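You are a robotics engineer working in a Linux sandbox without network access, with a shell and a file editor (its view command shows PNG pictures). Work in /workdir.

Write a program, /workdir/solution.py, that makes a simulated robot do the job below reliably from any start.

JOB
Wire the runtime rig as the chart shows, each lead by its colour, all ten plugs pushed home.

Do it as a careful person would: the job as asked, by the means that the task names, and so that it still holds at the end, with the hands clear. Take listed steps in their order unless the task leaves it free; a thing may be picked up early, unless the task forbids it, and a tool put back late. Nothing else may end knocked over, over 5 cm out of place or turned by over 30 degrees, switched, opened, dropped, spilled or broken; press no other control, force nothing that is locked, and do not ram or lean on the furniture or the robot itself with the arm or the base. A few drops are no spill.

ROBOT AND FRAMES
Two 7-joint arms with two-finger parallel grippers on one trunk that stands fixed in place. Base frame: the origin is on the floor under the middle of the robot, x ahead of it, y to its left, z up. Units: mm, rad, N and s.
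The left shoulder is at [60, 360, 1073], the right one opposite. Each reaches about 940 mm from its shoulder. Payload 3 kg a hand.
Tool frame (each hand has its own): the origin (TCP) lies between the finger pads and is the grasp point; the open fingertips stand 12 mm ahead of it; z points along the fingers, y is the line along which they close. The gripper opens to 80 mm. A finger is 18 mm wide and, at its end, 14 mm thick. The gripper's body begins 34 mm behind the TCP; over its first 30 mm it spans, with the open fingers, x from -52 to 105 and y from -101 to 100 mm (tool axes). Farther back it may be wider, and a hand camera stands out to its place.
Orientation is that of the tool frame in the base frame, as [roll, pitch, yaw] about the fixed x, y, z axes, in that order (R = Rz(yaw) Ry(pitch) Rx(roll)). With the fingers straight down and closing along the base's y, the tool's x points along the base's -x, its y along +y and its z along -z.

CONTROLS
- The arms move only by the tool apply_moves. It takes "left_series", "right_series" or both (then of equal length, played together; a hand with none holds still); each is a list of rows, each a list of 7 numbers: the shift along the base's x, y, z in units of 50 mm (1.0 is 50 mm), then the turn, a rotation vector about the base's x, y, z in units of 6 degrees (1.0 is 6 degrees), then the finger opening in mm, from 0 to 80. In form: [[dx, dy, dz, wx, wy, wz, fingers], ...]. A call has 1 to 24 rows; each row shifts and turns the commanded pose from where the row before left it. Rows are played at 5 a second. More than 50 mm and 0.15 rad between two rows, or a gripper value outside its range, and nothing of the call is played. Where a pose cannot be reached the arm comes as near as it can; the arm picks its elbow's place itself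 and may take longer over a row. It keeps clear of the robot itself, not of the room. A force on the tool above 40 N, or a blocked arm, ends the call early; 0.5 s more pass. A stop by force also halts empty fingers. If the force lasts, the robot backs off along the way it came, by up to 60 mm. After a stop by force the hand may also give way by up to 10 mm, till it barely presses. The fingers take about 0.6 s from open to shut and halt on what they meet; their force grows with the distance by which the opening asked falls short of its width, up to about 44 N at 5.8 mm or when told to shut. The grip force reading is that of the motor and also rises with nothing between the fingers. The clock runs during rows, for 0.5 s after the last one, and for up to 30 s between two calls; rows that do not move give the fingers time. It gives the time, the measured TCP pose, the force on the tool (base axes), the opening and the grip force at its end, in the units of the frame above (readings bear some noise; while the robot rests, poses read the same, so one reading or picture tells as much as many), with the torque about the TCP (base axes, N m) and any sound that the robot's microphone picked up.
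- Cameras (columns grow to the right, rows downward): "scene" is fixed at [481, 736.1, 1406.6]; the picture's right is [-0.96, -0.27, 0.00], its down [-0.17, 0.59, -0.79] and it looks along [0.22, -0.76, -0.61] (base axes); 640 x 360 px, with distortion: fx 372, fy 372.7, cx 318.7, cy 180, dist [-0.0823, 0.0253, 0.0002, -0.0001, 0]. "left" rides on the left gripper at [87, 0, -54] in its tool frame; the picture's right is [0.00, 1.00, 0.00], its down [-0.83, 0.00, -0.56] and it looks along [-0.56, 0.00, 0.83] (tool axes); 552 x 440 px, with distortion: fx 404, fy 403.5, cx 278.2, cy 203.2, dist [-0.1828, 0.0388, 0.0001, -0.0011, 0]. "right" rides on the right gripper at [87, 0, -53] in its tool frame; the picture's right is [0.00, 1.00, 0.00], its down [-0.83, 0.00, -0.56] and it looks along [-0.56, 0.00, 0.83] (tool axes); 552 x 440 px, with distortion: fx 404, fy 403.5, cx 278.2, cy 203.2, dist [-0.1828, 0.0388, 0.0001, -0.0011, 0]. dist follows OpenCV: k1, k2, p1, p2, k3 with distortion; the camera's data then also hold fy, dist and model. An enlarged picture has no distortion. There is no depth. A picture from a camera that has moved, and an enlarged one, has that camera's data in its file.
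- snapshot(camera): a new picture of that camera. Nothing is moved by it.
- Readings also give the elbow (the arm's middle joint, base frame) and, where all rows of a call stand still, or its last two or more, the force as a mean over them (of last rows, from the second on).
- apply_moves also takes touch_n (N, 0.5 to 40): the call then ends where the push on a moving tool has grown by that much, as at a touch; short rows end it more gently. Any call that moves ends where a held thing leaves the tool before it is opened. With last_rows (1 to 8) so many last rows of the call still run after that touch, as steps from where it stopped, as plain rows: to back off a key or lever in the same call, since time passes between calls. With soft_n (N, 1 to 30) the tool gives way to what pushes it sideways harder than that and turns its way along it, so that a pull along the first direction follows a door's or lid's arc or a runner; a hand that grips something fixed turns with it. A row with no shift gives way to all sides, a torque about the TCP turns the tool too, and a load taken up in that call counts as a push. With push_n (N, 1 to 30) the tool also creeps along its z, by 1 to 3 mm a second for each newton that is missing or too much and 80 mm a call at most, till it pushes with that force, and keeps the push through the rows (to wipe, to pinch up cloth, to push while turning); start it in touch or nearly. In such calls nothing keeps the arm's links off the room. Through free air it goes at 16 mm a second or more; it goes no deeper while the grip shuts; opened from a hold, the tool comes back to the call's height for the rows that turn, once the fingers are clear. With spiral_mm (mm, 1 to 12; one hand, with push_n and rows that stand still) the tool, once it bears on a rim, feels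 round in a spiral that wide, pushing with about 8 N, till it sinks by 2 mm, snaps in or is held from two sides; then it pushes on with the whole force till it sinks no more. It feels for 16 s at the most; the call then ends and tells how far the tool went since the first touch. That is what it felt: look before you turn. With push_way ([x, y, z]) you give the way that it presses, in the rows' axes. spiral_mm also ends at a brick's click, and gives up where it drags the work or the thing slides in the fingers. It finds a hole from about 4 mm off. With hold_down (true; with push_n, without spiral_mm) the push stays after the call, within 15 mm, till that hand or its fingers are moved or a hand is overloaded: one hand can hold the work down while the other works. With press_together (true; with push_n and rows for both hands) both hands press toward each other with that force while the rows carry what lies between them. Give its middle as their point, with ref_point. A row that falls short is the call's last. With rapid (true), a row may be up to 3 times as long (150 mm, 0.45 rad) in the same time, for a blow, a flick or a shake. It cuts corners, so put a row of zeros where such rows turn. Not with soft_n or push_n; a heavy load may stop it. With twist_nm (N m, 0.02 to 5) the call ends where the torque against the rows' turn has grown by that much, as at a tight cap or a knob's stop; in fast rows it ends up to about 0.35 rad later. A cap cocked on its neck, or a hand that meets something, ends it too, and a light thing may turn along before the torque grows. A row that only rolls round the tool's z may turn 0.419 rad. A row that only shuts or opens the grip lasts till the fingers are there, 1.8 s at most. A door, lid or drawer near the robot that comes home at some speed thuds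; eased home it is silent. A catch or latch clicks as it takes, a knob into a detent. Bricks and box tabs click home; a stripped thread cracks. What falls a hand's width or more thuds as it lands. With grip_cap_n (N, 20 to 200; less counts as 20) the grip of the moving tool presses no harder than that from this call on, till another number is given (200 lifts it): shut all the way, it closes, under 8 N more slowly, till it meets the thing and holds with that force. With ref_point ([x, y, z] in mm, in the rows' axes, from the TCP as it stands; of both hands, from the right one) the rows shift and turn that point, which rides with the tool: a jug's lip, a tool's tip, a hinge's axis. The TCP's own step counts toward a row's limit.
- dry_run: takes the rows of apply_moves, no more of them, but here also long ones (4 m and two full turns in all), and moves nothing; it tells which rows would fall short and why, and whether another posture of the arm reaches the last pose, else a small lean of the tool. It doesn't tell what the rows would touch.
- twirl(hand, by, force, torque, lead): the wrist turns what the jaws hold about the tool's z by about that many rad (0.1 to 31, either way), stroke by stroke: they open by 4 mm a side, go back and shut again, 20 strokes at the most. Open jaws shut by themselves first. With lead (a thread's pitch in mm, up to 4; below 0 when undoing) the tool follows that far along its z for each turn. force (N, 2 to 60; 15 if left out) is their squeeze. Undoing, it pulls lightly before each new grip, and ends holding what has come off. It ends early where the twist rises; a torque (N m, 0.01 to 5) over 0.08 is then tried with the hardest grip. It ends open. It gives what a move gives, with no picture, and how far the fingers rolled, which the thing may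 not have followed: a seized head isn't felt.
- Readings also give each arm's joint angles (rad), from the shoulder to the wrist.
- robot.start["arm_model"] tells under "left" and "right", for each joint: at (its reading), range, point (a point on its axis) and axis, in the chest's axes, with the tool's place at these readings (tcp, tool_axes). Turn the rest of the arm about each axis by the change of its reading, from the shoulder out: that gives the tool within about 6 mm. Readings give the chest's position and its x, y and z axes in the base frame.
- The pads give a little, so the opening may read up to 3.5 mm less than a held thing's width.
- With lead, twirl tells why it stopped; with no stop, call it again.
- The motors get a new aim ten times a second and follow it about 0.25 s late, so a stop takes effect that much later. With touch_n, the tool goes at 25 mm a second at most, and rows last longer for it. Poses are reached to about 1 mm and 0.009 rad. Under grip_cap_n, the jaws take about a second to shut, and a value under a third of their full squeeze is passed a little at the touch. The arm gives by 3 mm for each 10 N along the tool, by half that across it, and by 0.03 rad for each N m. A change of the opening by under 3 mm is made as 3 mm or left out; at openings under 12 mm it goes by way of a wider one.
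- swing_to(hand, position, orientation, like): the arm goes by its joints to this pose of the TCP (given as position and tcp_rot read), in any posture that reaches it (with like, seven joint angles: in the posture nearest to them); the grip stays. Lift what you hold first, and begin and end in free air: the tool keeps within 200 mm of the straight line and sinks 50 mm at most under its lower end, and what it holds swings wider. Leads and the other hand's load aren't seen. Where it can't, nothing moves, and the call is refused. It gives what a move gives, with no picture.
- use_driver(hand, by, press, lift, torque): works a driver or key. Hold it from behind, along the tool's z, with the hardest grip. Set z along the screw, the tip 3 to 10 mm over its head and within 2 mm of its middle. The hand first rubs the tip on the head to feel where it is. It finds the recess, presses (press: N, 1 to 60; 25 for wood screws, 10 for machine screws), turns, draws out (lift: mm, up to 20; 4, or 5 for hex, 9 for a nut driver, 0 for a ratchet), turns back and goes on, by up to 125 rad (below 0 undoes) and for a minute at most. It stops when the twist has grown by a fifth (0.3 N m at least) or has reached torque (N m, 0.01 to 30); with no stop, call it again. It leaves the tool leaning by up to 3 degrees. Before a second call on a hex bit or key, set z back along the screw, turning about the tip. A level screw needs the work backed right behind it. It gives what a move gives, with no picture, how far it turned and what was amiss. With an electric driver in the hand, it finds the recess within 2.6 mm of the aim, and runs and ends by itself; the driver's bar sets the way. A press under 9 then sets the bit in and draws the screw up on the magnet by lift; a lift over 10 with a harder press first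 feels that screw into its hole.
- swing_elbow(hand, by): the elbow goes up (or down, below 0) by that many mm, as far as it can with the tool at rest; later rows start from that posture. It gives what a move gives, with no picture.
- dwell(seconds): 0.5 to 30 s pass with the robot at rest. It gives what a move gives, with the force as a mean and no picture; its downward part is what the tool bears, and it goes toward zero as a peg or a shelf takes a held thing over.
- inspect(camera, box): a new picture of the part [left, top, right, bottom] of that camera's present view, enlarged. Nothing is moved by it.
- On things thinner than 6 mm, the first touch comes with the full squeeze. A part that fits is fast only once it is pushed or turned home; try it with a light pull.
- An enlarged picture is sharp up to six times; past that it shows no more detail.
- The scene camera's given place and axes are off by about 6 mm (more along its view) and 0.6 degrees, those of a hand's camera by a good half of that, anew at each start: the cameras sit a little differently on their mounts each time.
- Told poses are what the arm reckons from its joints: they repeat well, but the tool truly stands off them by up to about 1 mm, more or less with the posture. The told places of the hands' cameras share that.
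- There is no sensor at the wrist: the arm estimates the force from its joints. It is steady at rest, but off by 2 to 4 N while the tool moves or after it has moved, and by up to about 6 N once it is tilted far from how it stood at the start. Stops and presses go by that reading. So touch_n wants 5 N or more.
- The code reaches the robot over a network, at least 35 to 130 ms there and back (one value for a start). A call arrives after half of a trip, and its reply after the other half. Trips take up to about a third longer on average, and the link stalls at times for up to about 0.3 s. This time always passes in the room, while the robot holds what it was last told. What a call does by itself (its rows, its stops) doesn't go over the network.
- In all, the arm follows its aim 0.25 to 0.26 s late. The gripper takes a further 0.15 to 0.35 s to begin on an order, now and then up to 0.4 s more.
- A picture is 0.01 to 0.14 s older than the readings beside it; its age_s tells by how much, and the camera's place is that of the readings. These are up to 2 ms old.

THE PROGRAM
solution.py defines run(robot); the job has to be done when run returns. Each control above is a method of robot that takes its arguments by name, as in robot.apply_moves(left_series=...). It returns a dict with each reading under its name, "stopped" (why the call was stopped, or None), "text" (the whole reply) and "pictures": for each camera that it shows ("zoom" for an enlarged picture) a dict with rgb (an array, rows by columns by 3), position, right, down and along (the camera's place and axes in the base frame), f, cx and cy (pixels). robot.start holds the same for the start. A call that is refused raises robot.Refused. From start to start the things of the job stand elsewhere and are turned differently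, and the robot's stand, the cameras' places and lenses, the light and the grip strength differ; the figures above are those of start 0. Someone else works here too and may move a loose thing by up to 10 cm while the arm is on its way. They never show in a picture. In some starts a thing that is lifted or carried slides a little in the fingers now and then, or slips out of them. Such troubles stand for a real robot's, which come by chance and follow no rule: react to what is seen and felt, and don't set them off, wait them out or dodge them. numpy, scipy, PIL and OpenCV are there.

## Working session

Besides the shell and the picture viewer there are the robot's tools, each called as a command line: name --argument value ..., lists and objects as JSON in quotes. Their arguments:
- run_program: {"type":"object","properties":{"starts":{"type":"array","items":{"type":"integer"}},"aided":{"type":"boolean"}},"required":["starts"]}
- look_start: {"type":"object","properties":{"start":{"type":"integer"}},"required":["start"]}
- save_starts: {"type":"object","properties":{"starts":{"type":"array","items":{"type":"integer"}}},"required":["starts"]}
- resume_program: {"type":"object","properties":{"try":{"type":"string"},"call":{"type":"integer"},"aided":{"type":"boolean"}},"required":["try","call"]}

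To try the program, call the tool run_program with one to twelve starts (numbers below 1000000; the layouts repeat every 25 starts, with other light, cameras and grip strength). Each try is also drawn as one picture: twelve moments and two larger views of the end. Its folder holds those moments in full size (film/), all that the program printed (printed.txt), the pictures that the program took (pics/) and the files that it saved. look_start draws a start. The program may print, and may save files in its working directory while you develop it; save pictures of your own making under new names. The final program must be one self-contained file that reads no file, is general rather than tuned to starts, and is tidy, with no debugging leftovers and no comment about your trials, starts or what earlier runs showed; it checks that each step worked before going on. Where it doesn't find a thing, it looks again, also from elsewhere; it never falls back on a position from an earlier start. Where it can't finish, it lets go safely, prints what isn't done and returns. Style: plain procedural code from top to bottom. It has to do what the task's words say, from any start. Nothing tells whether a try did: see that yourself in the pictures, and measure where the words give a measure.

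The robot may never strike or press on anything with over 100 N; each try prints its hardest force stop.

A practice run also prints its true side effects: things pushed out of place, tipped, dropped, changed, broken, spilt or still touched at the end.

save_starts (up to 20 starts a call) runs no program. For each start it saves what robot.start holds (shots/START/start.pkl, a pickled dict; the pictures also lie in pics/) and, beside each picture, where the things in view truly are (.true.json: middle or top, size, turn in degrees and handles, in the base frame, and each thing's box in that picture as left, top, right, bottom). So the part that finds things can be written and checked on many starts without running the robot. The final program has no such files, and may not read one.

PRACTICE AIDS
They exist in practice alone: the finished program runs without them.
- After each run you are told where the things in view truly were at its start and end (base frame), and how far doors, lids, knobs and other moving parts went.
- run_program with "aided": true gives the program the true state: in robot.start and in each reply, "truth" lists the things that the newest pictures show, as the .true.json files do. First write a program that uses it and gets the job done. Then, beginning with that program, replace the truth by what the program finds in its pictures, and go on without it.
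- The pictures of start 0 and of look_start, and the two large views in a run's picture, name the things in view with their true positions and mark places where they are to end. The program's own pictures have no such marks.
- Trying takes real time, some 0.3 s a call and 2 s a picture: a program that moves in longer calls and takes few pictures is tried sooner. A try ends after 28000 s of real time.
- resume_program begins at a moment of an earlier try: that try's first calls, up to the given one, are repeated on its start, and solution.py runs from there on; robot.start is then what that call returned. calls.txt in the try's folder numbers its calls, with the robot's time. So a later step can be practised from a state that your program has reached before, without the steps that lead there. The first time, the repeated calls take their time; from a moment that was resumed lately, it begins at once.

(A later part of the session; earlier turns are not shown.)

View /workdir/tmp/a.png

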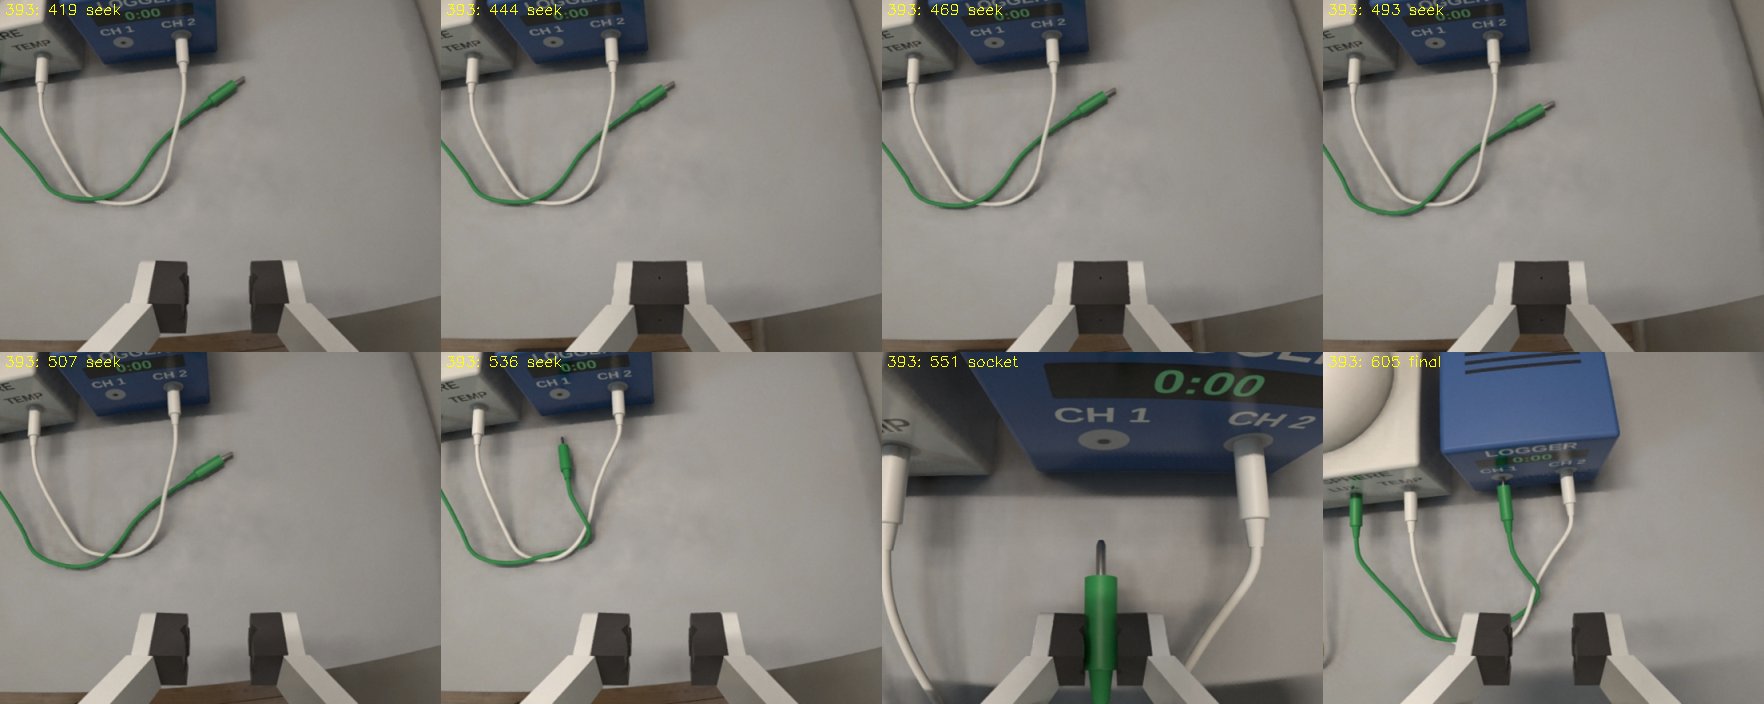

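```bash
cd /workdir && ./rg.sh 041_start393 552 620 120 | grep "push \|RIM"| head -70; ./rg.sh 041_start382 18 40 260; sed -n 1,200p src/e_survey.py
```

```text
[555]   push -2.7 F 0.3 [-0.3 -0.4 0.3] [-2.7 0.2 -0.1]   0
[556]   push -1.2 F 0.2 [-0.2 -1.1 0.6] [-1.2 -0.4 -0.1]   0
[557]   push -0.9 F 4.9 [-4.9 -1.4 2.3] [-0.9 -0.1 -0.2]   0
[558]   push -0.9 F 9.4 [-9.4 -1.5 3.1] [-0.9 -0.2 -0.1]   0
[558] RIM 0 0
[562]   push -3.2 F 0.6 [-0.6 -0.2 -0.1] [-3.1 0.4 -2.4]   0
[563]   push -1.0 F 1.0 [-1. -0.5 0.3] [-0.9 0.3 -2.6]   0
[564]   push -0.6 F 5.1 [-5.1 -0.3 1. ] [-0.6 0.2 -2.5]   0
[565]   push -0.6 F 10.4 [-10.4 -1.8  1.8] [-0.6 0.2 -2.4]   0
[565] RIM 0 -3
[569]   push -3.1 F 0.4 [-0.4 -0.4 0.7] [-3.1 -0.2 3.1]   0
[570]   push -0.7 F 1.2 [-1.2 0.  1.3] [-0.7 0.1 2.9]   0
[571]   push 1.3 F 1.1 [-1.1 0.3 1. ] [ 1.3 -0.2 2.8]   0
[572]   push 1.8 F 5.9 [-5.9 0.4 1. ] [ 1.8 -0.2 2.8]   0
[573]   push 2.3 F 9.0 [-9. -0.4 1.8] [ 2.3 -0.1 2.9]   0
[574]   push 2.8 F 13.2 [-13.2  0.5  2.5] [ 2.8 -0.2 2.7]   0
[575]   push 3.5 F 16.7 [-16.7 -0.3  3. ] [ 3.5 -0.1 2.4]   0
[576]   push 3.5 F 24.5 [-24.5 -1.2  6.4] [ 3.5 -0.1 2.4]   1
[577]   push 3.5 F 27.5 [-27.5 -0.7  2.9] [ 3.5 -0.1 2.4]   2
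[578]   push 3.5 F 28.7 [-28.7  0.5  4.9] [ 3.5 -0.2 2.4]   3
[579]   push 3.5 F 30.4 [-30.4  1.6  9.1] [ 3.5 -0.3 2.3]   4
[580]   push 4.5 F 30.4 [-30.4 -2.2  9.7] [ 4.5 -0.2 0.1]   4
[581]   push 4.5 F 30.4 [-30.4 -2.  9.7] [ 4.5 -0.2 0. ]   5
[582]   push 4.6 F 34.4 [-34.4 -4.9  7. ] [ 4.6 -0.  0. ]   6
[583]   push 4.6 F 33.5 [-33.5 -4.8  0.8] [4.6 0.1 0.1]   7
[584]   push 4.6 F 29.9 [-29.9 -1.  -3.1] [ 4.6 -0.  0.1]   8
[585]   push 4.6 F 31.7 [-31.7  1.2  0.5] [ 4.6 -0.2 0.1]   9
[586]   push 4.6 F 35.9 [-35.9  0.3  7.4] [ 4.6 -0.3 0. ]   10
[587]   push 4.6 F 33.0 [-33.  -2.8  8.4] [ 4.6 -0. -0.1]   11
[588]   push 4.7 F 33.3 [-33.3 -6.1  3. ] [ 4.7 0.1 -0.1]   12
[589]   push 4.7 F 29.9 [-29.9 -3.8 -3.9] [4.7 0.1 0. ]   13
[590]   push 4.7 F 32.3 [-32.3 -0.6 -4.4] [ 4.7 -0.  0.5]   14
[591]   push 4.8 F 31.8 [-31.8  2.  -0.1] [ 4.8 -0.4 -0.1]   15
[592]   push 4.8 F 34.4 [-34.4  0.  5.1] [ 4.8 -0.4 -0.2]   16
[593]   push 4.8 F 34.1 [-34.1 -5.1  7.1] [ 4.8 -0. -0.3]   17
[594]   push 4.9 F 32.4 [-32.4 -6.1 -1.1] [ 4.9 0.1 -0.2]   18
[595]   push 4.9 F 33.0 [-33.  -3.2 -3.8] [4.9 0.1 0.1]   19
[596]   push 5.0 F 29.6 [-29.6  1.6 -5. ] [ 5. -0.2 0.5]   20
[597]   push 5.0 F 31.2 [-31.2  2.1  1.1] [ 5. -0.5 -0.3]   21
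[598]   push 5.0 F 35.7 [-35.7 -1.8  5.2] [ 5. -0.4 -0.4]   22
[599]   push 5.0 F 32.7 [-32.7 -4.8  2.8] [ 5. -0.1 -0.4]   23
[600]   push 5.0 F 34.0 [-34.  -6.5 -2.7] [ 5. -0. -0.3]   24
[601]   push 5.0 F 30.0 [-30.  -1.5 -5.9] [ 5. -0.2 1.1]   25
[612]   push 0.6 F 4.1 [-4.1 -0.3 0.5] [ 0.6 -1.7 0.3]   0
[613]   push 1.9 F 6.8 [-6.8 -0.4 0.8] [ 1.9 -1.3 0.1]   0
[614]   push 2.2 F 11.0 [-11.  -0.6  1.2] [ 2.2 -1.3 0.1]   0
[615]   push 3.5 F 12.9 [-12.9 -1.6  1.2] [ 3.5 -0.4 0.4]   0
[616]   push 4.1 F 18.4 [-18.4 -2.1  1.8] [ 4.1 -0.3 0.4]   0
[617]   push 4.6 F 21.4 [-21.4 -1.2  2. ] [ 4.6 -0.3 0.5]   1
[618]   push 9.0 F 12.8 [-12.8 -0.2 -0.2] [ 9. -0.1 1.7] True  1
[22]   back -2.8 F -0.0
[23]   back -2.6 F 3.2
[24]   back -2.4 F 7.7
[25]   back -2.0 F 9.5
[26]   back -1.7 F 15.5
[27]   back 0.0 F 16.4
[28]   back 1.8 F 16.0
[29]   back 1.9 F 18.3
[30] !! STOP apply_moves stopped in row 1 (right hand): the force on the tool passed its limit at 40 N (the readings are from after the stop); th
[30]   back 3.2 F 0.8
[33] BACKED sphere [775.4 -64.8 -2.1] []
[37]   back -2.3 F 1.5
[38]   back -2.1 F 6.4
[39]   back -1.8 F 10.0
[40]   back -1.5 F 13.8
# ---------------------------------------------------------------- survey

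def overview(cell, hand, y, nearer=0.0, tilt=TILT):
    """Bring a hand's camera high over the bench at y and take a picture."""
    face = min(cell["boxes"].values(), key=lambda pose: abs(pose[1] - y))
    camera = np.array([face[0] - 185 + nearer, max(y, cell["wall"] + 230), 1050])
    for ahead, yaw in ((0, 0.1 if hand == "left" else -0.1), (0, -0.3), (35, -0.1), (35, -0.3), (70, -0.1), (70, -0.3)):
        rot = grip_axes(yaw, tilt)
        pos = camera + (ahead, 0, 0) - rot @ CAMERA_MOUNT
        if reachable(cell, hand, rot, pos) and make_room(cell, hand) and travel(cell, hand, pos, rot):
            return look(cell, hand)
    return None


def panorama(cell, y, nearer):
    """Pictures of the bench at y: one toward the instruments, and one of what the fingers hide in that."""
    views = [overview(cell, nearer_hand(y), y, nearer, tilt) for tilt in (TILT, TILT - 0.35)]
    return [view for view in views if view is not None]


def find_boxes(cell):
    """Look for each instrument from one place after another; gives the pictures taken."""
    views, axes = [], turn([0, 1, 0], -0.25) @ np.diag([-1.0, 1.0, -1.0])
    for hand, names in HANDS.items():
        side = 1 if hand == "left" else -1
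        for x, y in ((500, 190), (560, 270), (560, 130), (460, 300), (620, 200)):
            missing = [name for name in names if name not in cell["boxes"]]
            if missing and glide(cell, hand, np.array([x, side * y - 25.0, 1030]), axes, 80, stride=40):
                views.append(look(cell, hand))
                cell["boxes"].update(find_faces(views[-1], missing))
    return views


def fit_cameras(cell, views):
    """Calibrate on the sockets in these pictures and the pads in the last ones; tells whether they fit well."""
    for reach in (18, 6):
        views = [corrected(view, cell["fix"][view["hand"]]) for view in views]
        sightings = [dict(view=view, name=name, label=label, pixel=project(view, point)) for view in views
                     for name in BOXES for label, point in sight_sockets(cell, view, name, reach).items()]
        if len(sightings) < 12:
            return False
        misfit = calibrate(cell, sightings + [pad for view in views[-4:] for pad in sight_pads(view)])
    log("calibrated", len(sightings), round(misfit.max(), 2), {n: p * [1, 1, 57.3] for n, p in cell["boxes"].items()})  #D
    return np.median(misfit) < 1.5


def note_leads(cell, view):
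    """Remember where along the bench a picture shows both plugs of a lead."""
    bench = bench_map(cell, corrected(view, cell["fix"][view["hand"]]))
    for colour in WIRING:
        if colour not in cell["last_seen"] and bench[colour].sum() > 1500:
            plugs = clearly_seen(find_plugs(bench, colour))
            if len(plugs) == 2:
                cell["last_seen"][colour] = np.mean([plug["pose"][1] for plug in plugs])


def survey(cell):
    """Find the four instruments, and how the hands' cameras really sit; tells whether that worked."""
    views = find_boxes(cell)
    if len(cell["boxes"]) < len(BOXES):
        return False
    cell["wall"] = np.mean([pose[1] for pose in cell["boxes"].values()]) - WALL_FROM_RIG
    for nearer in (25, 60):
        for hand in ("right", "left"):
            views += filter(None, [overview(cell, hand, cell["boxes"][name][1], nearer) for name in HANDS[hand]])
        if fit_cameras(cell, views):
            for view in views[-4:]:
                note_leads(cell, view)
            return True
    return False


def open_sockets(cell, colour):
    return [socket for socket in WIRING[colour] if socket not in cell["plugged"]]


def hanging(cell):
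    """The leads that have a plug in a socket."""
    return set(cell["plugged"].values())


def socket_place(cell, socket):
    return socket_point(cell["boxes"][socket[0]], *socket)


def nearer_hand(y):
    return "left" if y > 0 else "right"


def relocate(cell, name, nearer):
    """Look at an instrument, if need be again from farther off, and bring its pose up to date; gives the picture."""
    y = cell["boxes"][name][1]
    for stand in (nearer, 15):
        view = overview(cell, nearer_hand(y), y, stand)
        if view is not None and follow_lettering(cell, view, name):
            return view
    if view is not None:
        cell["boxes"].update(find_faces(view, [name]))
    return view


def check_box(cell, view, name):
    """See that an instrument stands where it did, and look for it again if it does not."""
    middle = face_frame(cell["boxes"][name])[0] + UP * 75
    unplugged = any((name, label) not in cell["plugged"] for label in BOXES[name]["sockets"])
    if unplugged and not follow_box(cell, view, name) and shows(view, middle):
        log("BOX SEARCH", name, true_box(name))  #D
        view = relocate(cell, name, 60)
        if view is not None:
            follow_box(cell, view, name)


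def rig_yaw(cell):
    return float(np.median([pose[2] for pose in cell["boxes"].values()]))


def back_up(cell, name):
    """Ease an instrument back with two fingertips until the riser behind it holds it."""
    pose, yaw = cell["boxes"][name], rig_yaw(cell)
    hand, way, rot, opening = nearer_hand(pose[1]), heading(yaw), grip_axes(yaw), 60.0
    touch = face_frame(pose)[0] + UP * 62 - way * (15 + (opening / 2 + 14) * abs(np.tan(pose[2] - yaw)))
    if not make_room(cell, hand):
        return
    set_fingers(cell, hand, opening)
    if not travel(cell, hand, touch - way * 25, rot) or not glide(cell, hand, touch - way * 2, rot, opening, stride=6):
        return
    idle, force, slide = np.array(cell["now"][hand + "_force"]), 0.0, 0.0
    while force < 25 and slide < BOX_SLIDE and not cell["now"]["stopped"]:
        glide(cell, hand, cell["aim"][hand][0] + way * 1.6, rot, opening)
        force = (idle - cell["now"][hand + "_force"]) @ way
        slide = (tool_pose(cell, hand)[0] - face_frame(pose)[0]) @ way + 15
        log(f"   back {slide:.1f} F {force:.1f}")  #D
    glide(cell, hand, cell["aim"][hand][0] - way * 30, rot, opening, stride=10)
    cell["boxes"][name] = np.r_[pose[:2] + way[:2] * max(slide, 0), yaw if slide > -2 else pose[2]]
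    view = overview(cell, hand, pose[1], nearer=25)
    if view is not None:
        check_box(cell, view, name)
    log("BACKED", name, cell["boxes"][name] * [1, 1, 57.3], true_box(name))  #D


def steady_boxes(cell):
    """Back up the light instruments that stand out of line, as they would slide and turn under a plug."""
    def depth(name):
        return cell["boxes"][name][:2] @ heading(rig_yaw(cell))[:2]

    for name in sorted(("driver", "sphere", "logger"), key=depth) * 2:
        if depth(name) < max(map(depth, BOXES)) - 4:
            back_up(cell, name)


def misses_at(cell, place, reach):
    """How often a grasp within reach of this place has failed."""
    return sum(np.linalg.norm(miss["place"] - place[:2]) < reach for miss in cell["misses"])


def seek(cell, colour):
    """Look for a lead's loose plugs: where they were seen last, then along the whole bench."""
    wanted = len(open_sockets(cell, colour))
    first = cell["last_seen"].get(colour, np.mean([socket_place(cell, socket)[1] for socket in WIRING[colour]]))
    right_end, left_end = cell["boxes"]["logger"][1] - 60, cell["boxes"]["supply"][1] + 90
    stands = ((0, 10), (90, 60), (-90, 60), (0, -40), (0, 110), (250, 0), (-250, 0), (420, 0), (-420, 0))
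    plugs = []
    for count, (shift, nearer) in enumerate(stands):
        y = float(np.clip(first + shift, right_end, left_end))
        views = panorama(cell, y, nearer)
        if not views:
            continue
        for name, _ in open_sockets(cell, colour):
            check_box(cell, views[0], name)
        found = [dict(plug, likeness=plug["likeness"] - 0.04 * misses_at(cell, plug["pose"], 16))
                 for plug in find_plugs(bench_map(cell, *views), colour, wanted)]
        plugs = distinct(plugs + found)[:wanted]
        keep("seek", view=views[0], more=views[1:], colour=colour, cell=cell)  #D
        log("seek", colour, round(y), show(found), "true", true_plugs(colour))  #D
        clear = len(clearly_seen(plugs))
        if clear == wanted or (clear and count >= 2) or (plugs and count >= 4):
            break
    return plugs
```

```bash
cd /workdir
cat src/a_kin.py src/b_cam.py src/d_plug.py
```

```text
# ---------------------------------------------------------------- geometry and arm postures

def turn(axis, angle):
    x, y, z = axis
    k = np.array([[0, -z, y], [z, 0, -x], [-y, x, 0]])
    return np.eye(3) + np.sin(angle) * k + (1 - np.cos(angle)) * k @ k


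def heading(yaw):
    return np.array([np.cos(yaw), np.sin(yaw), 0.0])


def wrap(angle):
    return (angle + np.pi) % (2 * np.pi) - np.pi


def toward(start, goal, length):
    """The point that far from start on the way to goal, or goal if that is nearer."""
    return start + (goal - start) * min(1, length / max(np.linalg.norm(goal - start), 1))


def grip_axes(yaw, tilt=TILT, roll=0.0):
    """Tool axes with the fingers leaning forward by tilt and the camera on the far side."""
    return turn(UP, yaw) @ turn([1, 0, 0], roll) @ turn([0, 1, 0], -tilt) @ np.diag([1.0, -1.0, -1.0])


def arm_chain(cell, hand, q):
    """Tool position and axes, and the joints' points and axes, at the joint angles q."""
    model = cell["arms"][hand]
    rot, shift = np.eye(3), cell["chest"].copy()
    points, axes = np.zeros((7, 3)), np.zeros((7, 3))
    for i in range(7):
        points[i] = rot @ model["point"][i] + shift
        axes[i] = rot @ model["axis"][i]
        rot = rot @ turn(model["axis"][i], q[i] - model["at"][i])
        shift = points[i] - rot @ model["point"][i]
    return rot @ model["tcp"] + shift, rot @ model["tool_axes"].T, points, axes


def wall_gaps(cell, points, axes):
    """For both ends of the elbow and for the wrist: the joint that it lies at, its middle and its gap to the wall."""
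    balls = [(3, points[3] + end * ELBOW_LENGTH / 2 * axes[3], ELBOW_RADIUS) for end in (-1, 1)]
    balls += [(joint, points[joint], WRIST_RADIUS) for joint in (5, 6)]
    return [(joint, middle, middle[1] - radius - cell["wall"]) for joint, middle, radius in balls]


def arm_state(cell, hand, q, pos, rot):
    """By how much a posture misses a tool pose, the tool's Jacobian, and the joints' points and axes."""
    at, axes_now, points, axes = arm_chain(cell, hand, q)
    miss = np.r_[(pos - at) / 300, Rotation.from_matrix(rot @ axes_now.T).as_rotvec()]
    return miss, np.vstack([np.cross(axes, at - points).T / 300, axes.T]), points, axes


def dexterity(cell, hand, q):
    """How far a posture is from a singular one."""
    return np.linalg.svd(arm_state(cell, hand, q, np.zeros(3), np.eye(3))[1], compute_uv=False)[-1]


def sound_posture(cell, hand, q, pos, rot):
    """Whether a posture reaches a pose and keeps off the joint limits and the wall."""
    low, high = cell["arms"][hand]["range"].T
    miss, _, points, axes = arm_state(cell, hand, q, pos, rot)
    return np.abs(miss).max() < 0.01 and np.minimum(q - low, high - q).min() > 0.1 \
        and min(gap for _, _, gap in wall_gaps(cell, points, axes)) > 0


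def posture(cell, hand, pos, rot):
    """Joint angles for a tool pose that keep off the joint limits and the wall, or None."""
    low, high = cell["arms"][hand]["range"].T
    easy, pull = LOW_POSTURE, np.full(7, 0.02)
    if pos[2] >= 920:
        easy, pull[[0, 2]] = HIGH_POSTURE, 0.5
    q = easy.copy()
    for _ in range(60):
        miss, jacobian, points, axes = arm_state(cell, hand, q, pos, rot)
        under, over = np.exp(np.minimum((low - q) / 0.15, 1)), np.exp(np.minimum((q - high) / 0.15, 1))
        slope = pull * (q - easy) + 2 * (over - under)
        curve = np.diag(pull + 0.03 + 2 * (under + over) / 0.15)
        for joint, middle, gap in wall_gaps(cell, points, axes):
            lever = np.zeros(7)
            lever[:joint] = np.cross(axes[:joint], middle - points[:joint])[:, 1] / 15
            weight = 0.3 * np.exp(min(-gap / 15, 1))
            slope -= weight * lever
            curve += weight * np.outer(lever, lever)
        step = np.linalg.solve(curve + 1e4 * jacobian.T @ jacobian, 1e4 * jacobian.T @ miss - slope)
        q += step * min(1.0, 0.25 / max(np.abs(step).max(), 1e-9))
        if np.abs(step).max() < 5e-3:
            break
    return q if sound_posture(cell, hand, q, pos, rot) else None


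def can_follow(cell, hand, q, rot, *stops):
    """Whether the arm can go from a posture straight through these places.

    On straight lines it moves its joints as little as it can; near a singular posture that throws the elbow out.
    """
    for start, end in zip(stops, stops[1:]):
        for pos in np.linspace(start, end, int(np.linalg.norm(end - start) / 12) + 2)[1:]:
            miss, jacobian = arm_state(cell, hand, q, pos, rot)[:2]
            q = q + np.linalg.pinv(jacobian) @ miss
            if dexterity(cell, hand, q) < LEAST_DEXTERITY or not sound_posture(cell, hand, q, pos, rot):
                return False
    return True


def reachable(cell, hand, rot, *stops):
    """Whether the arm can swing to the first of these places and go straight on through the others."""
    q = posture(cell, hand, stops[0], rot)
    refused = any(arm == hand and q is not None and np.abs(q - other).max() < 0.25 for arm, other in cell["refused"])
    return q is not None and not refused and can_follow(cell, hand, q, rot, *stops)


# ---------------------------------------------------------------- cameras

def corrected(picture, fix):
    """The picture's camera, shifted and turned on its mount by fix (six numbers, in its own axes)."""
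    axes = np.stack([picture["right"], picture["down"], picture["along"]], axis=1)
    return dict(picture, origin=picture["position"] + axes @ fix[:3],
                axes=axes @ Rotation.from_rotvec(fix[3:]).as_matrix())


def project(view, points):
    """Pixels of points in the base frame."""
    local = (np.asarray(points, float) - view["origin"]) @ view["axes"]
    depth = np.maximum(local[..., 2], 1.0)
    x, y = local[..., 0] / depth, local[..., 1] / depth
    if "dist" in view:
        k1, k2, p1, p2, k3 = view["dist"]
        r = np.minimum(x * x + y * y, 1.6)
        scale = 1 + r * (k1 + r * (k2 + r * k3))
        x, y = (x * scale + 2 * p1 * x * y + p2 * (r + 2 * x * x),
                y * scale + p1 * (r + 2 * y * y) + 2 * p2 * x * y)
    return np.stack([view["f"] * x + view["cx"], view.get("fy", view["f"]) * y + view["cy"]], axis=-1)


def shows(view, point):
    pixel = project(view, point)
    return bool((pixel > 0).all() and (pixel < view["rgb"].shape[1::-1]).all())


def sample(view, points):
    """The picture's colours at a grid of points, and which of them it shows."""
    pixels = project(view, points).astype(np.float32)
    rows, columns = view["rgb"].shape[:2]
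    seen = (pixels > 0).all(-1) & (pixels[..., 0] < columns - 1) & (pixels[..., 1] < rows - 1)
    colours = cv2.remap(view["rgb"], pixels[..., 0], pixels[..., 1], cv2.INTER_LINEAR,
                        borderMode=cv2.BORDER_REPLICATE)
    return colours.astype(np.float32), seen


def plane_grid(origin, across, down, columns, rows):
    return origin + np.asarray(columns)[None, :, None] * across + np.asarray(rows)[:, None, None] * down


def disc(size):
    return cv2.getStructuringElement(cv2.MORPH_ELLIPSE, (size, size))


def grown(mask, size):
    return cv2.dilate(mask.astype(np.uint8), np.ones((size, size)))


def cleaned(mask, size):
    """A mask without its parts that are thinner than size."""
    return cv2.morphologyEx(mask.astype(np.uint8), cv2.MORPH_OPEN, np.ones((size, size)))


def likeness(image, template):
    """Correlation of a colour template with the image at every offset, each less its mean colour."""
    rows, columns = template.shape[:2]
    template = template - template.mean(axis=(0, 1))
    product = sum(cv2.matchTemplate(*pair, cv2.TM_CCORR) for pair in zip(cv2.split(image), cv2.split(template)))
    sums, squares = [table[rows:, columns:] - table[:-rows, columns:]
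                     - table[rows:, :-columns] + table[:-rows, :-columns]
                     for table in cv2.integral2(image, sdepth=cv2.CV_64F)]
    variance = (squares - sums ** 2 / (rows * columns)).sum(axis=-1)
    return product / np.sqrt(np.maximum(variance, 1e-6) * (template ** 2).sum())


def peak(scores):
    """Row and column of the highest score, to a fraction of a cell, and that score."""
    i, j = np.unravel_index(np.argmax(scores), scores.shape)
    place = [float(i), float(j)]
    for axis, (line, k) in enumerate(((scores[:, j], i), (scores[i], j))):
        if 0 < k < len(line) - 1:
            place[axis] += 0.5 * (line[k + 1] - line[k - 1]) / max(2 * line[k] - line[k - 1] - line[k + 1], 1e-9)
    return place[0], place[1], float(scores[i, j])


# ---------------------------------------------------------------- loose plugs
# A plug's pose is (x, y, yaw): the middle of its body and the way its pin points.

def bench_edge(cell):
    """The x up to which the bench surely reaches toward the robot."""
    return max(pose[0] for pose in cell["boxes"].values()) - BENCH_DEPTH


def hidden(cell, view, points):
    """Which points the fingers, the instruments or the plugs in them hide from a hand's camera."""
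    blocks = [(origin, axes, np.array(low) - 1.5, np.array(high) + 1.5) for origin, axes, low, high in solids(cell)]
    half = view["opening"] / 2
    for side in (-1, 1):
        blocks += [(*view["tool"], (-10, side * (half + inner), near), (10, side * (half + outer), far))
                   for inner, outer, near, far in ((-1, 16, -7, 13), (2, 25, -17, -7), (6, 34, -28, -17))]
    covered = np.zeros(points.shape[:-1], bool)
    for origin, axes, low, high in blocks:
        start, rays = (view["origin"] - origin) @ axes, (points - view["origin"]) @ axes + 1e-9
        crossings = (low - start) / rays, (high - start) / rays
        enter, leave = np.minimum(*crossings).max(axis=-1), np.maximum(*crossings).min(axis=-1)
        covered |= np.maximum(enter, 0) < np.minimum(leave, 1)
    return covered


def tint_shares(tint):
    """How much each pixel looks like each of the tints."""
    weights = {}
    for name, typical in TINTS.items():
        off = tint - np.array(typical, np.float32)
        brighter = off.mean(-1)
        colourful = np.ptp(typical) > 0.5
        distance = ((off - brighter[..., None]) ** 2).sum(-1) + (0.3 if colourful else 1.5) * brighter ** 2
        weights[name] = np.exp(-np.minimum(distance / 0.04, 60))
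    total = sum(weights.values())
    return {name: weight / total for name, weight in weights.items()}


def tint_layers(cell, view, grid):
    """How much the points of a grid on the bench look like each tint, and which of them the picture shows.

    The "crisp" layers count white and black only at sharp edges, which patches of light and shadow lack.
    """
    colours, seen = sample(view, grid)
    seen &= grid[..., 0] > bench_edge(cell)
    seen[seen] = ~hidden(cell, view, grid[seen])
    contrast = cv2.morphologyEx(np.log(colours.mean(-1) + 2), cv2.MORPH_GRADIENT, np.ones((3, 3)))
    crisp = cv2.dilate(contrast, np.ones((3, 3)))
    greyish = seen & (colours[..., 0] < 1.4 * colours[..., 2])
    usual = np.median(colours[greyish], axis=0) if greyish.any() else np.full(3, 128.0)
    colours[~seen] = usual
    near, wide = [cv2.medianBlur(colours.astype(np.uint8), size) + 2.0 for size in (45, 91)]
    lit = near.mean(-1, keepdims=True) > 0.8 * wide.mean(-1, keepdims=True)
    tint = np.log((colours + 2) / np.where(lit, near, 0.8 * wide))
    unusual = np.log(wide / (usual + 2))
    beyond = grown((np.ptp(unusual, axis=-1) > 0.25) | (unusual.mean(-1) < -0.6), 9)
    layers = dict(tint_shares(tint), doubt=0.12 * beyond)
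    layers["black"] *= np.clip(tint.mean(-1) / TINTS["black"][0], 0, 1)
    sharpness = dict(white=np.clip(crisp / 0.1 - 1.4, 0, 1), black=np.clip(crisp / 0.2 - 1.6, 0, 1))
    layers.update({"crisp " + colour: layers[colour] * sharpness.get(colour, 1) for colour in WIRING})
    return layers, seen


def bench_map(cell, *views):
    """The bench from above as layers of tints, a cell a millimetre; later views fill in what the first one misses."""
    reach = int(0.85 * (views[0]["origin"][2] - TABLE_Z))
    corner, steps = views[0]["origin"][:2].round() - reach, np.arange(2 * reach + 1)
    grid = plane_grid(np.r_[corner, TABLE_Z + 6], heading(0), heading(np.pi / 2), steps, steps)
    bench = dict(corner=corner, doubt=0.7)
    for view in reversed(views):
        layers, seen = tint_layers(cell, view, grid)
        for name, layer in layers.items():
            bench[name] = np.where(seen, layer, bench.get(name, 0)).astype(np.float32)
    return bench


def map_values(bench, layer, points):
    cells = (points[..., :2] - bench["corner"]).astype(np.float32)
    return cv2.remap(layer, cells[..., 0], cells[..., 1], cv2.INTER_LINEAR)


def plug_outline(colour, along, across):
    """How far inside a plug's outline these places lie, reckoned from the middle of its body."""
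    behind = -BODY / 2 - along
    body = np.minimum(BODY / 2 - abs(along), PLUGS[colour][0] - abs(across))
    tail = np.minimum(np.interp(behind, (0, BOOT), (3.7, 2.2)) - abs(across), BODY / 2 - along)
    return np.maximum(body, tail)


def plug_weights(colour, along, across):
    """Weights that sum a tint's layer to 1 over a plug, and to less over anything longer or thinner."""
    depth = plug_outline(colour, along, across)
    weights = np.clip(2 * depth, -1, 1) * (depth > -4) * (along > -BODY / 2 - BOOT - 8)
    weights *= np.where((abs(along) > BODY / 2) & (depth < 0) & (abs(across) > 2), 2.5, 1.0)
    weights *= np.where((abs(across) < 2) & (depth > 0), 0.5, 1.0)
    return (weights / weights[weights > 0].sum()).astype(np.float32)


def plug_grid(pose, along, across):
    return plane_grid(np.r_[pose[:2], 0], heading(pose[2]), heading(pose[2] + np.pi / 2), along, across)


def distinct(plugs):
    """The plugs, the clearest first, without those that repeat a clearer one."""
    kept = []
    for plug in sorted(plugs, key=lambda found: -found["likeness"]):
        offsets = [(plug["pose"] - other["pose"]) @ turn(UP, other["pose"][2])[:, :2] for other in kept]
        if all(np.linalg.norm(offset / (25, 9)) > 1 for offset in offsets):
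            kept.append(plug)
    return kept


def clearly_seen(plugs):
    return [plug for plug in plugs if plug["likeness"] > CLEAR_LIKENESS]


def cable_course(bench, colour, pose):
    """Poses along the cable behind a plug, 5 mm apart, each turned toward the plug."""
    place, yaw = pose[:2] - heading(pose[2])[:2] * (BODY / 2 + BOOT), pose[2]
    bends, course, covered = np.radians(np.arange(-36, 37, 3)), [], 0
    while len(course) < 28 and covered < 5:
        ways = np.stack([np.cos(yaw + bends), np.sin(yaw + bends)], axis=1)
        support = map_values(bench, bench["crisp " + colour], place - ways[:, None] * np.arange(2.0, 13)[:, None])
        support = np.convolve(support.mean(axis=1), np.ones(5) / 5, "same")
        best = np.argmax(support - 0.1 * abs(bends))
        covered = covered + 1 if support[best] < 0.25 else 0
        place, yaw = place - 5 * ways[best], yaw + bends[best]
        course.append(np.r_[place, yaw])
    return course[:len(course) - covered]


def plug_layers(bench, colour):
    """What speaks for a plug of this colour where it shows inside the outline, and what against it where outside."""
    others = sum(bench[name] for name in WIRING if name not in (colour, "black"))
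    cables = cv2.morphologyEx(others, cv2.MORPH_TOPHAT, disc(9))
    thick = cv2.morphologyEx(bench[colour], cv2.MORPH_OPEN, disc(7))
    return bench[colour] + 0.7 * cables, np.maximum(bench[colour] + thick, bench["doubt"]) / 2


def fit_plug(bench, colour, layers, guess):
    """The plug that fits the layers best near a guessed pose; a missing cable counts against it."""
    along, across = np.arange(-36, 20, 0.5), np.arange(-10, 10.1, 0.5)
    weights, scale = plug_weights(colour, *np.meshgrid(along, across)), np.array([1, 1, 0.05])

    def unlikeness(trial):
        points = plug_grid(trial * scale, along, across)
        return -(weights * np.where(weights > 0, *[map_values(bench, layer, points) for layer in layers])).sum()

    fit = minimize(unlikeness, guess / scale, method="Nelder-Mead",
                   options=dict(initial_simplex=guess / scale + np.eye(4, 3), xatol=0.1, fatol=1e-3))
    pose = np.r_[fit.x[:2], wrap(fit.x[2] * scale[2])]
    course = cable_course(bench, colour, pose)
    score = -fit.fun - 0.05 * max(0, 4 - len(course))
    return dict(colour=colour, pose=pose, bench=bench, course=course, likeness=score)


def find_plugs(bench, colour, wanted=2):
    """The loose plugs of a colour, the clearest first; the search ends with the wanted number of clear ones."""
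    layers = plug_layers(bench, colour)
    coarse = [cv2.blur(layer, (3, 3))[::2, ::2] for layer in layers]
    x, y = np.meshgrid(np.arange(-38.0, 39), np.arange(-38.0, 39))
    yaws, scores = np.radians(np.arange(0, 360, 12)), []
    for yaw in yaws:
        weights = plug_weights(colour, x * np.cos(yaw) + y * np.sin(yaw), y * np.cos(yaw) - x * np.sin(yaw))
        weights = 4 * cv2.blur(weights, (2, 2))[::2, ::2]
        scores.append(cv2.filter2D(coarse[0], -1, weights.clip(0)) + cv2.filter2D(coarse[1], -1, weights.clip(None, 0)))
    best, best_yaw = np.max(scores, axis=0), yaws[np.argmax(scores, axis=0)]
    plugs = []
    for _ in range(8):
        row, column = np.unravel_index(np.argmax(best), best.shape)
        if best[row, column] < 0.65 * PLUG_LIKENESS or len(clearly_seen(plugs)) == wanted:
            break
        ridges = cv2.connectedComponents(grown(best > 0.8 * best[row, column], 7))[1]
        best[ridges == ridges[row, column]] = 0
        guess = np.r_[bench["corner"] + (2 * column, 2 * row), best_yaw[row, column]]
        reverse, plug = sorted((fit_plug(bench, colour, layers, guess + UP * flip) for flip in (0, np.pi)),
                               key=lambda found: found["likeness"])
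        if plug["likeness"] > max(PLUG_LIKENESS, reverse["likeness"] + 0.08):
            longer = fit_plug(bench, colour, layers, plug["pose"] + heading(plug["pose"][2]) * 12)
            plugs = distinct(plugs + [max(plug, longer, key=lambda found: found["likeness"])])
    return plugs
```

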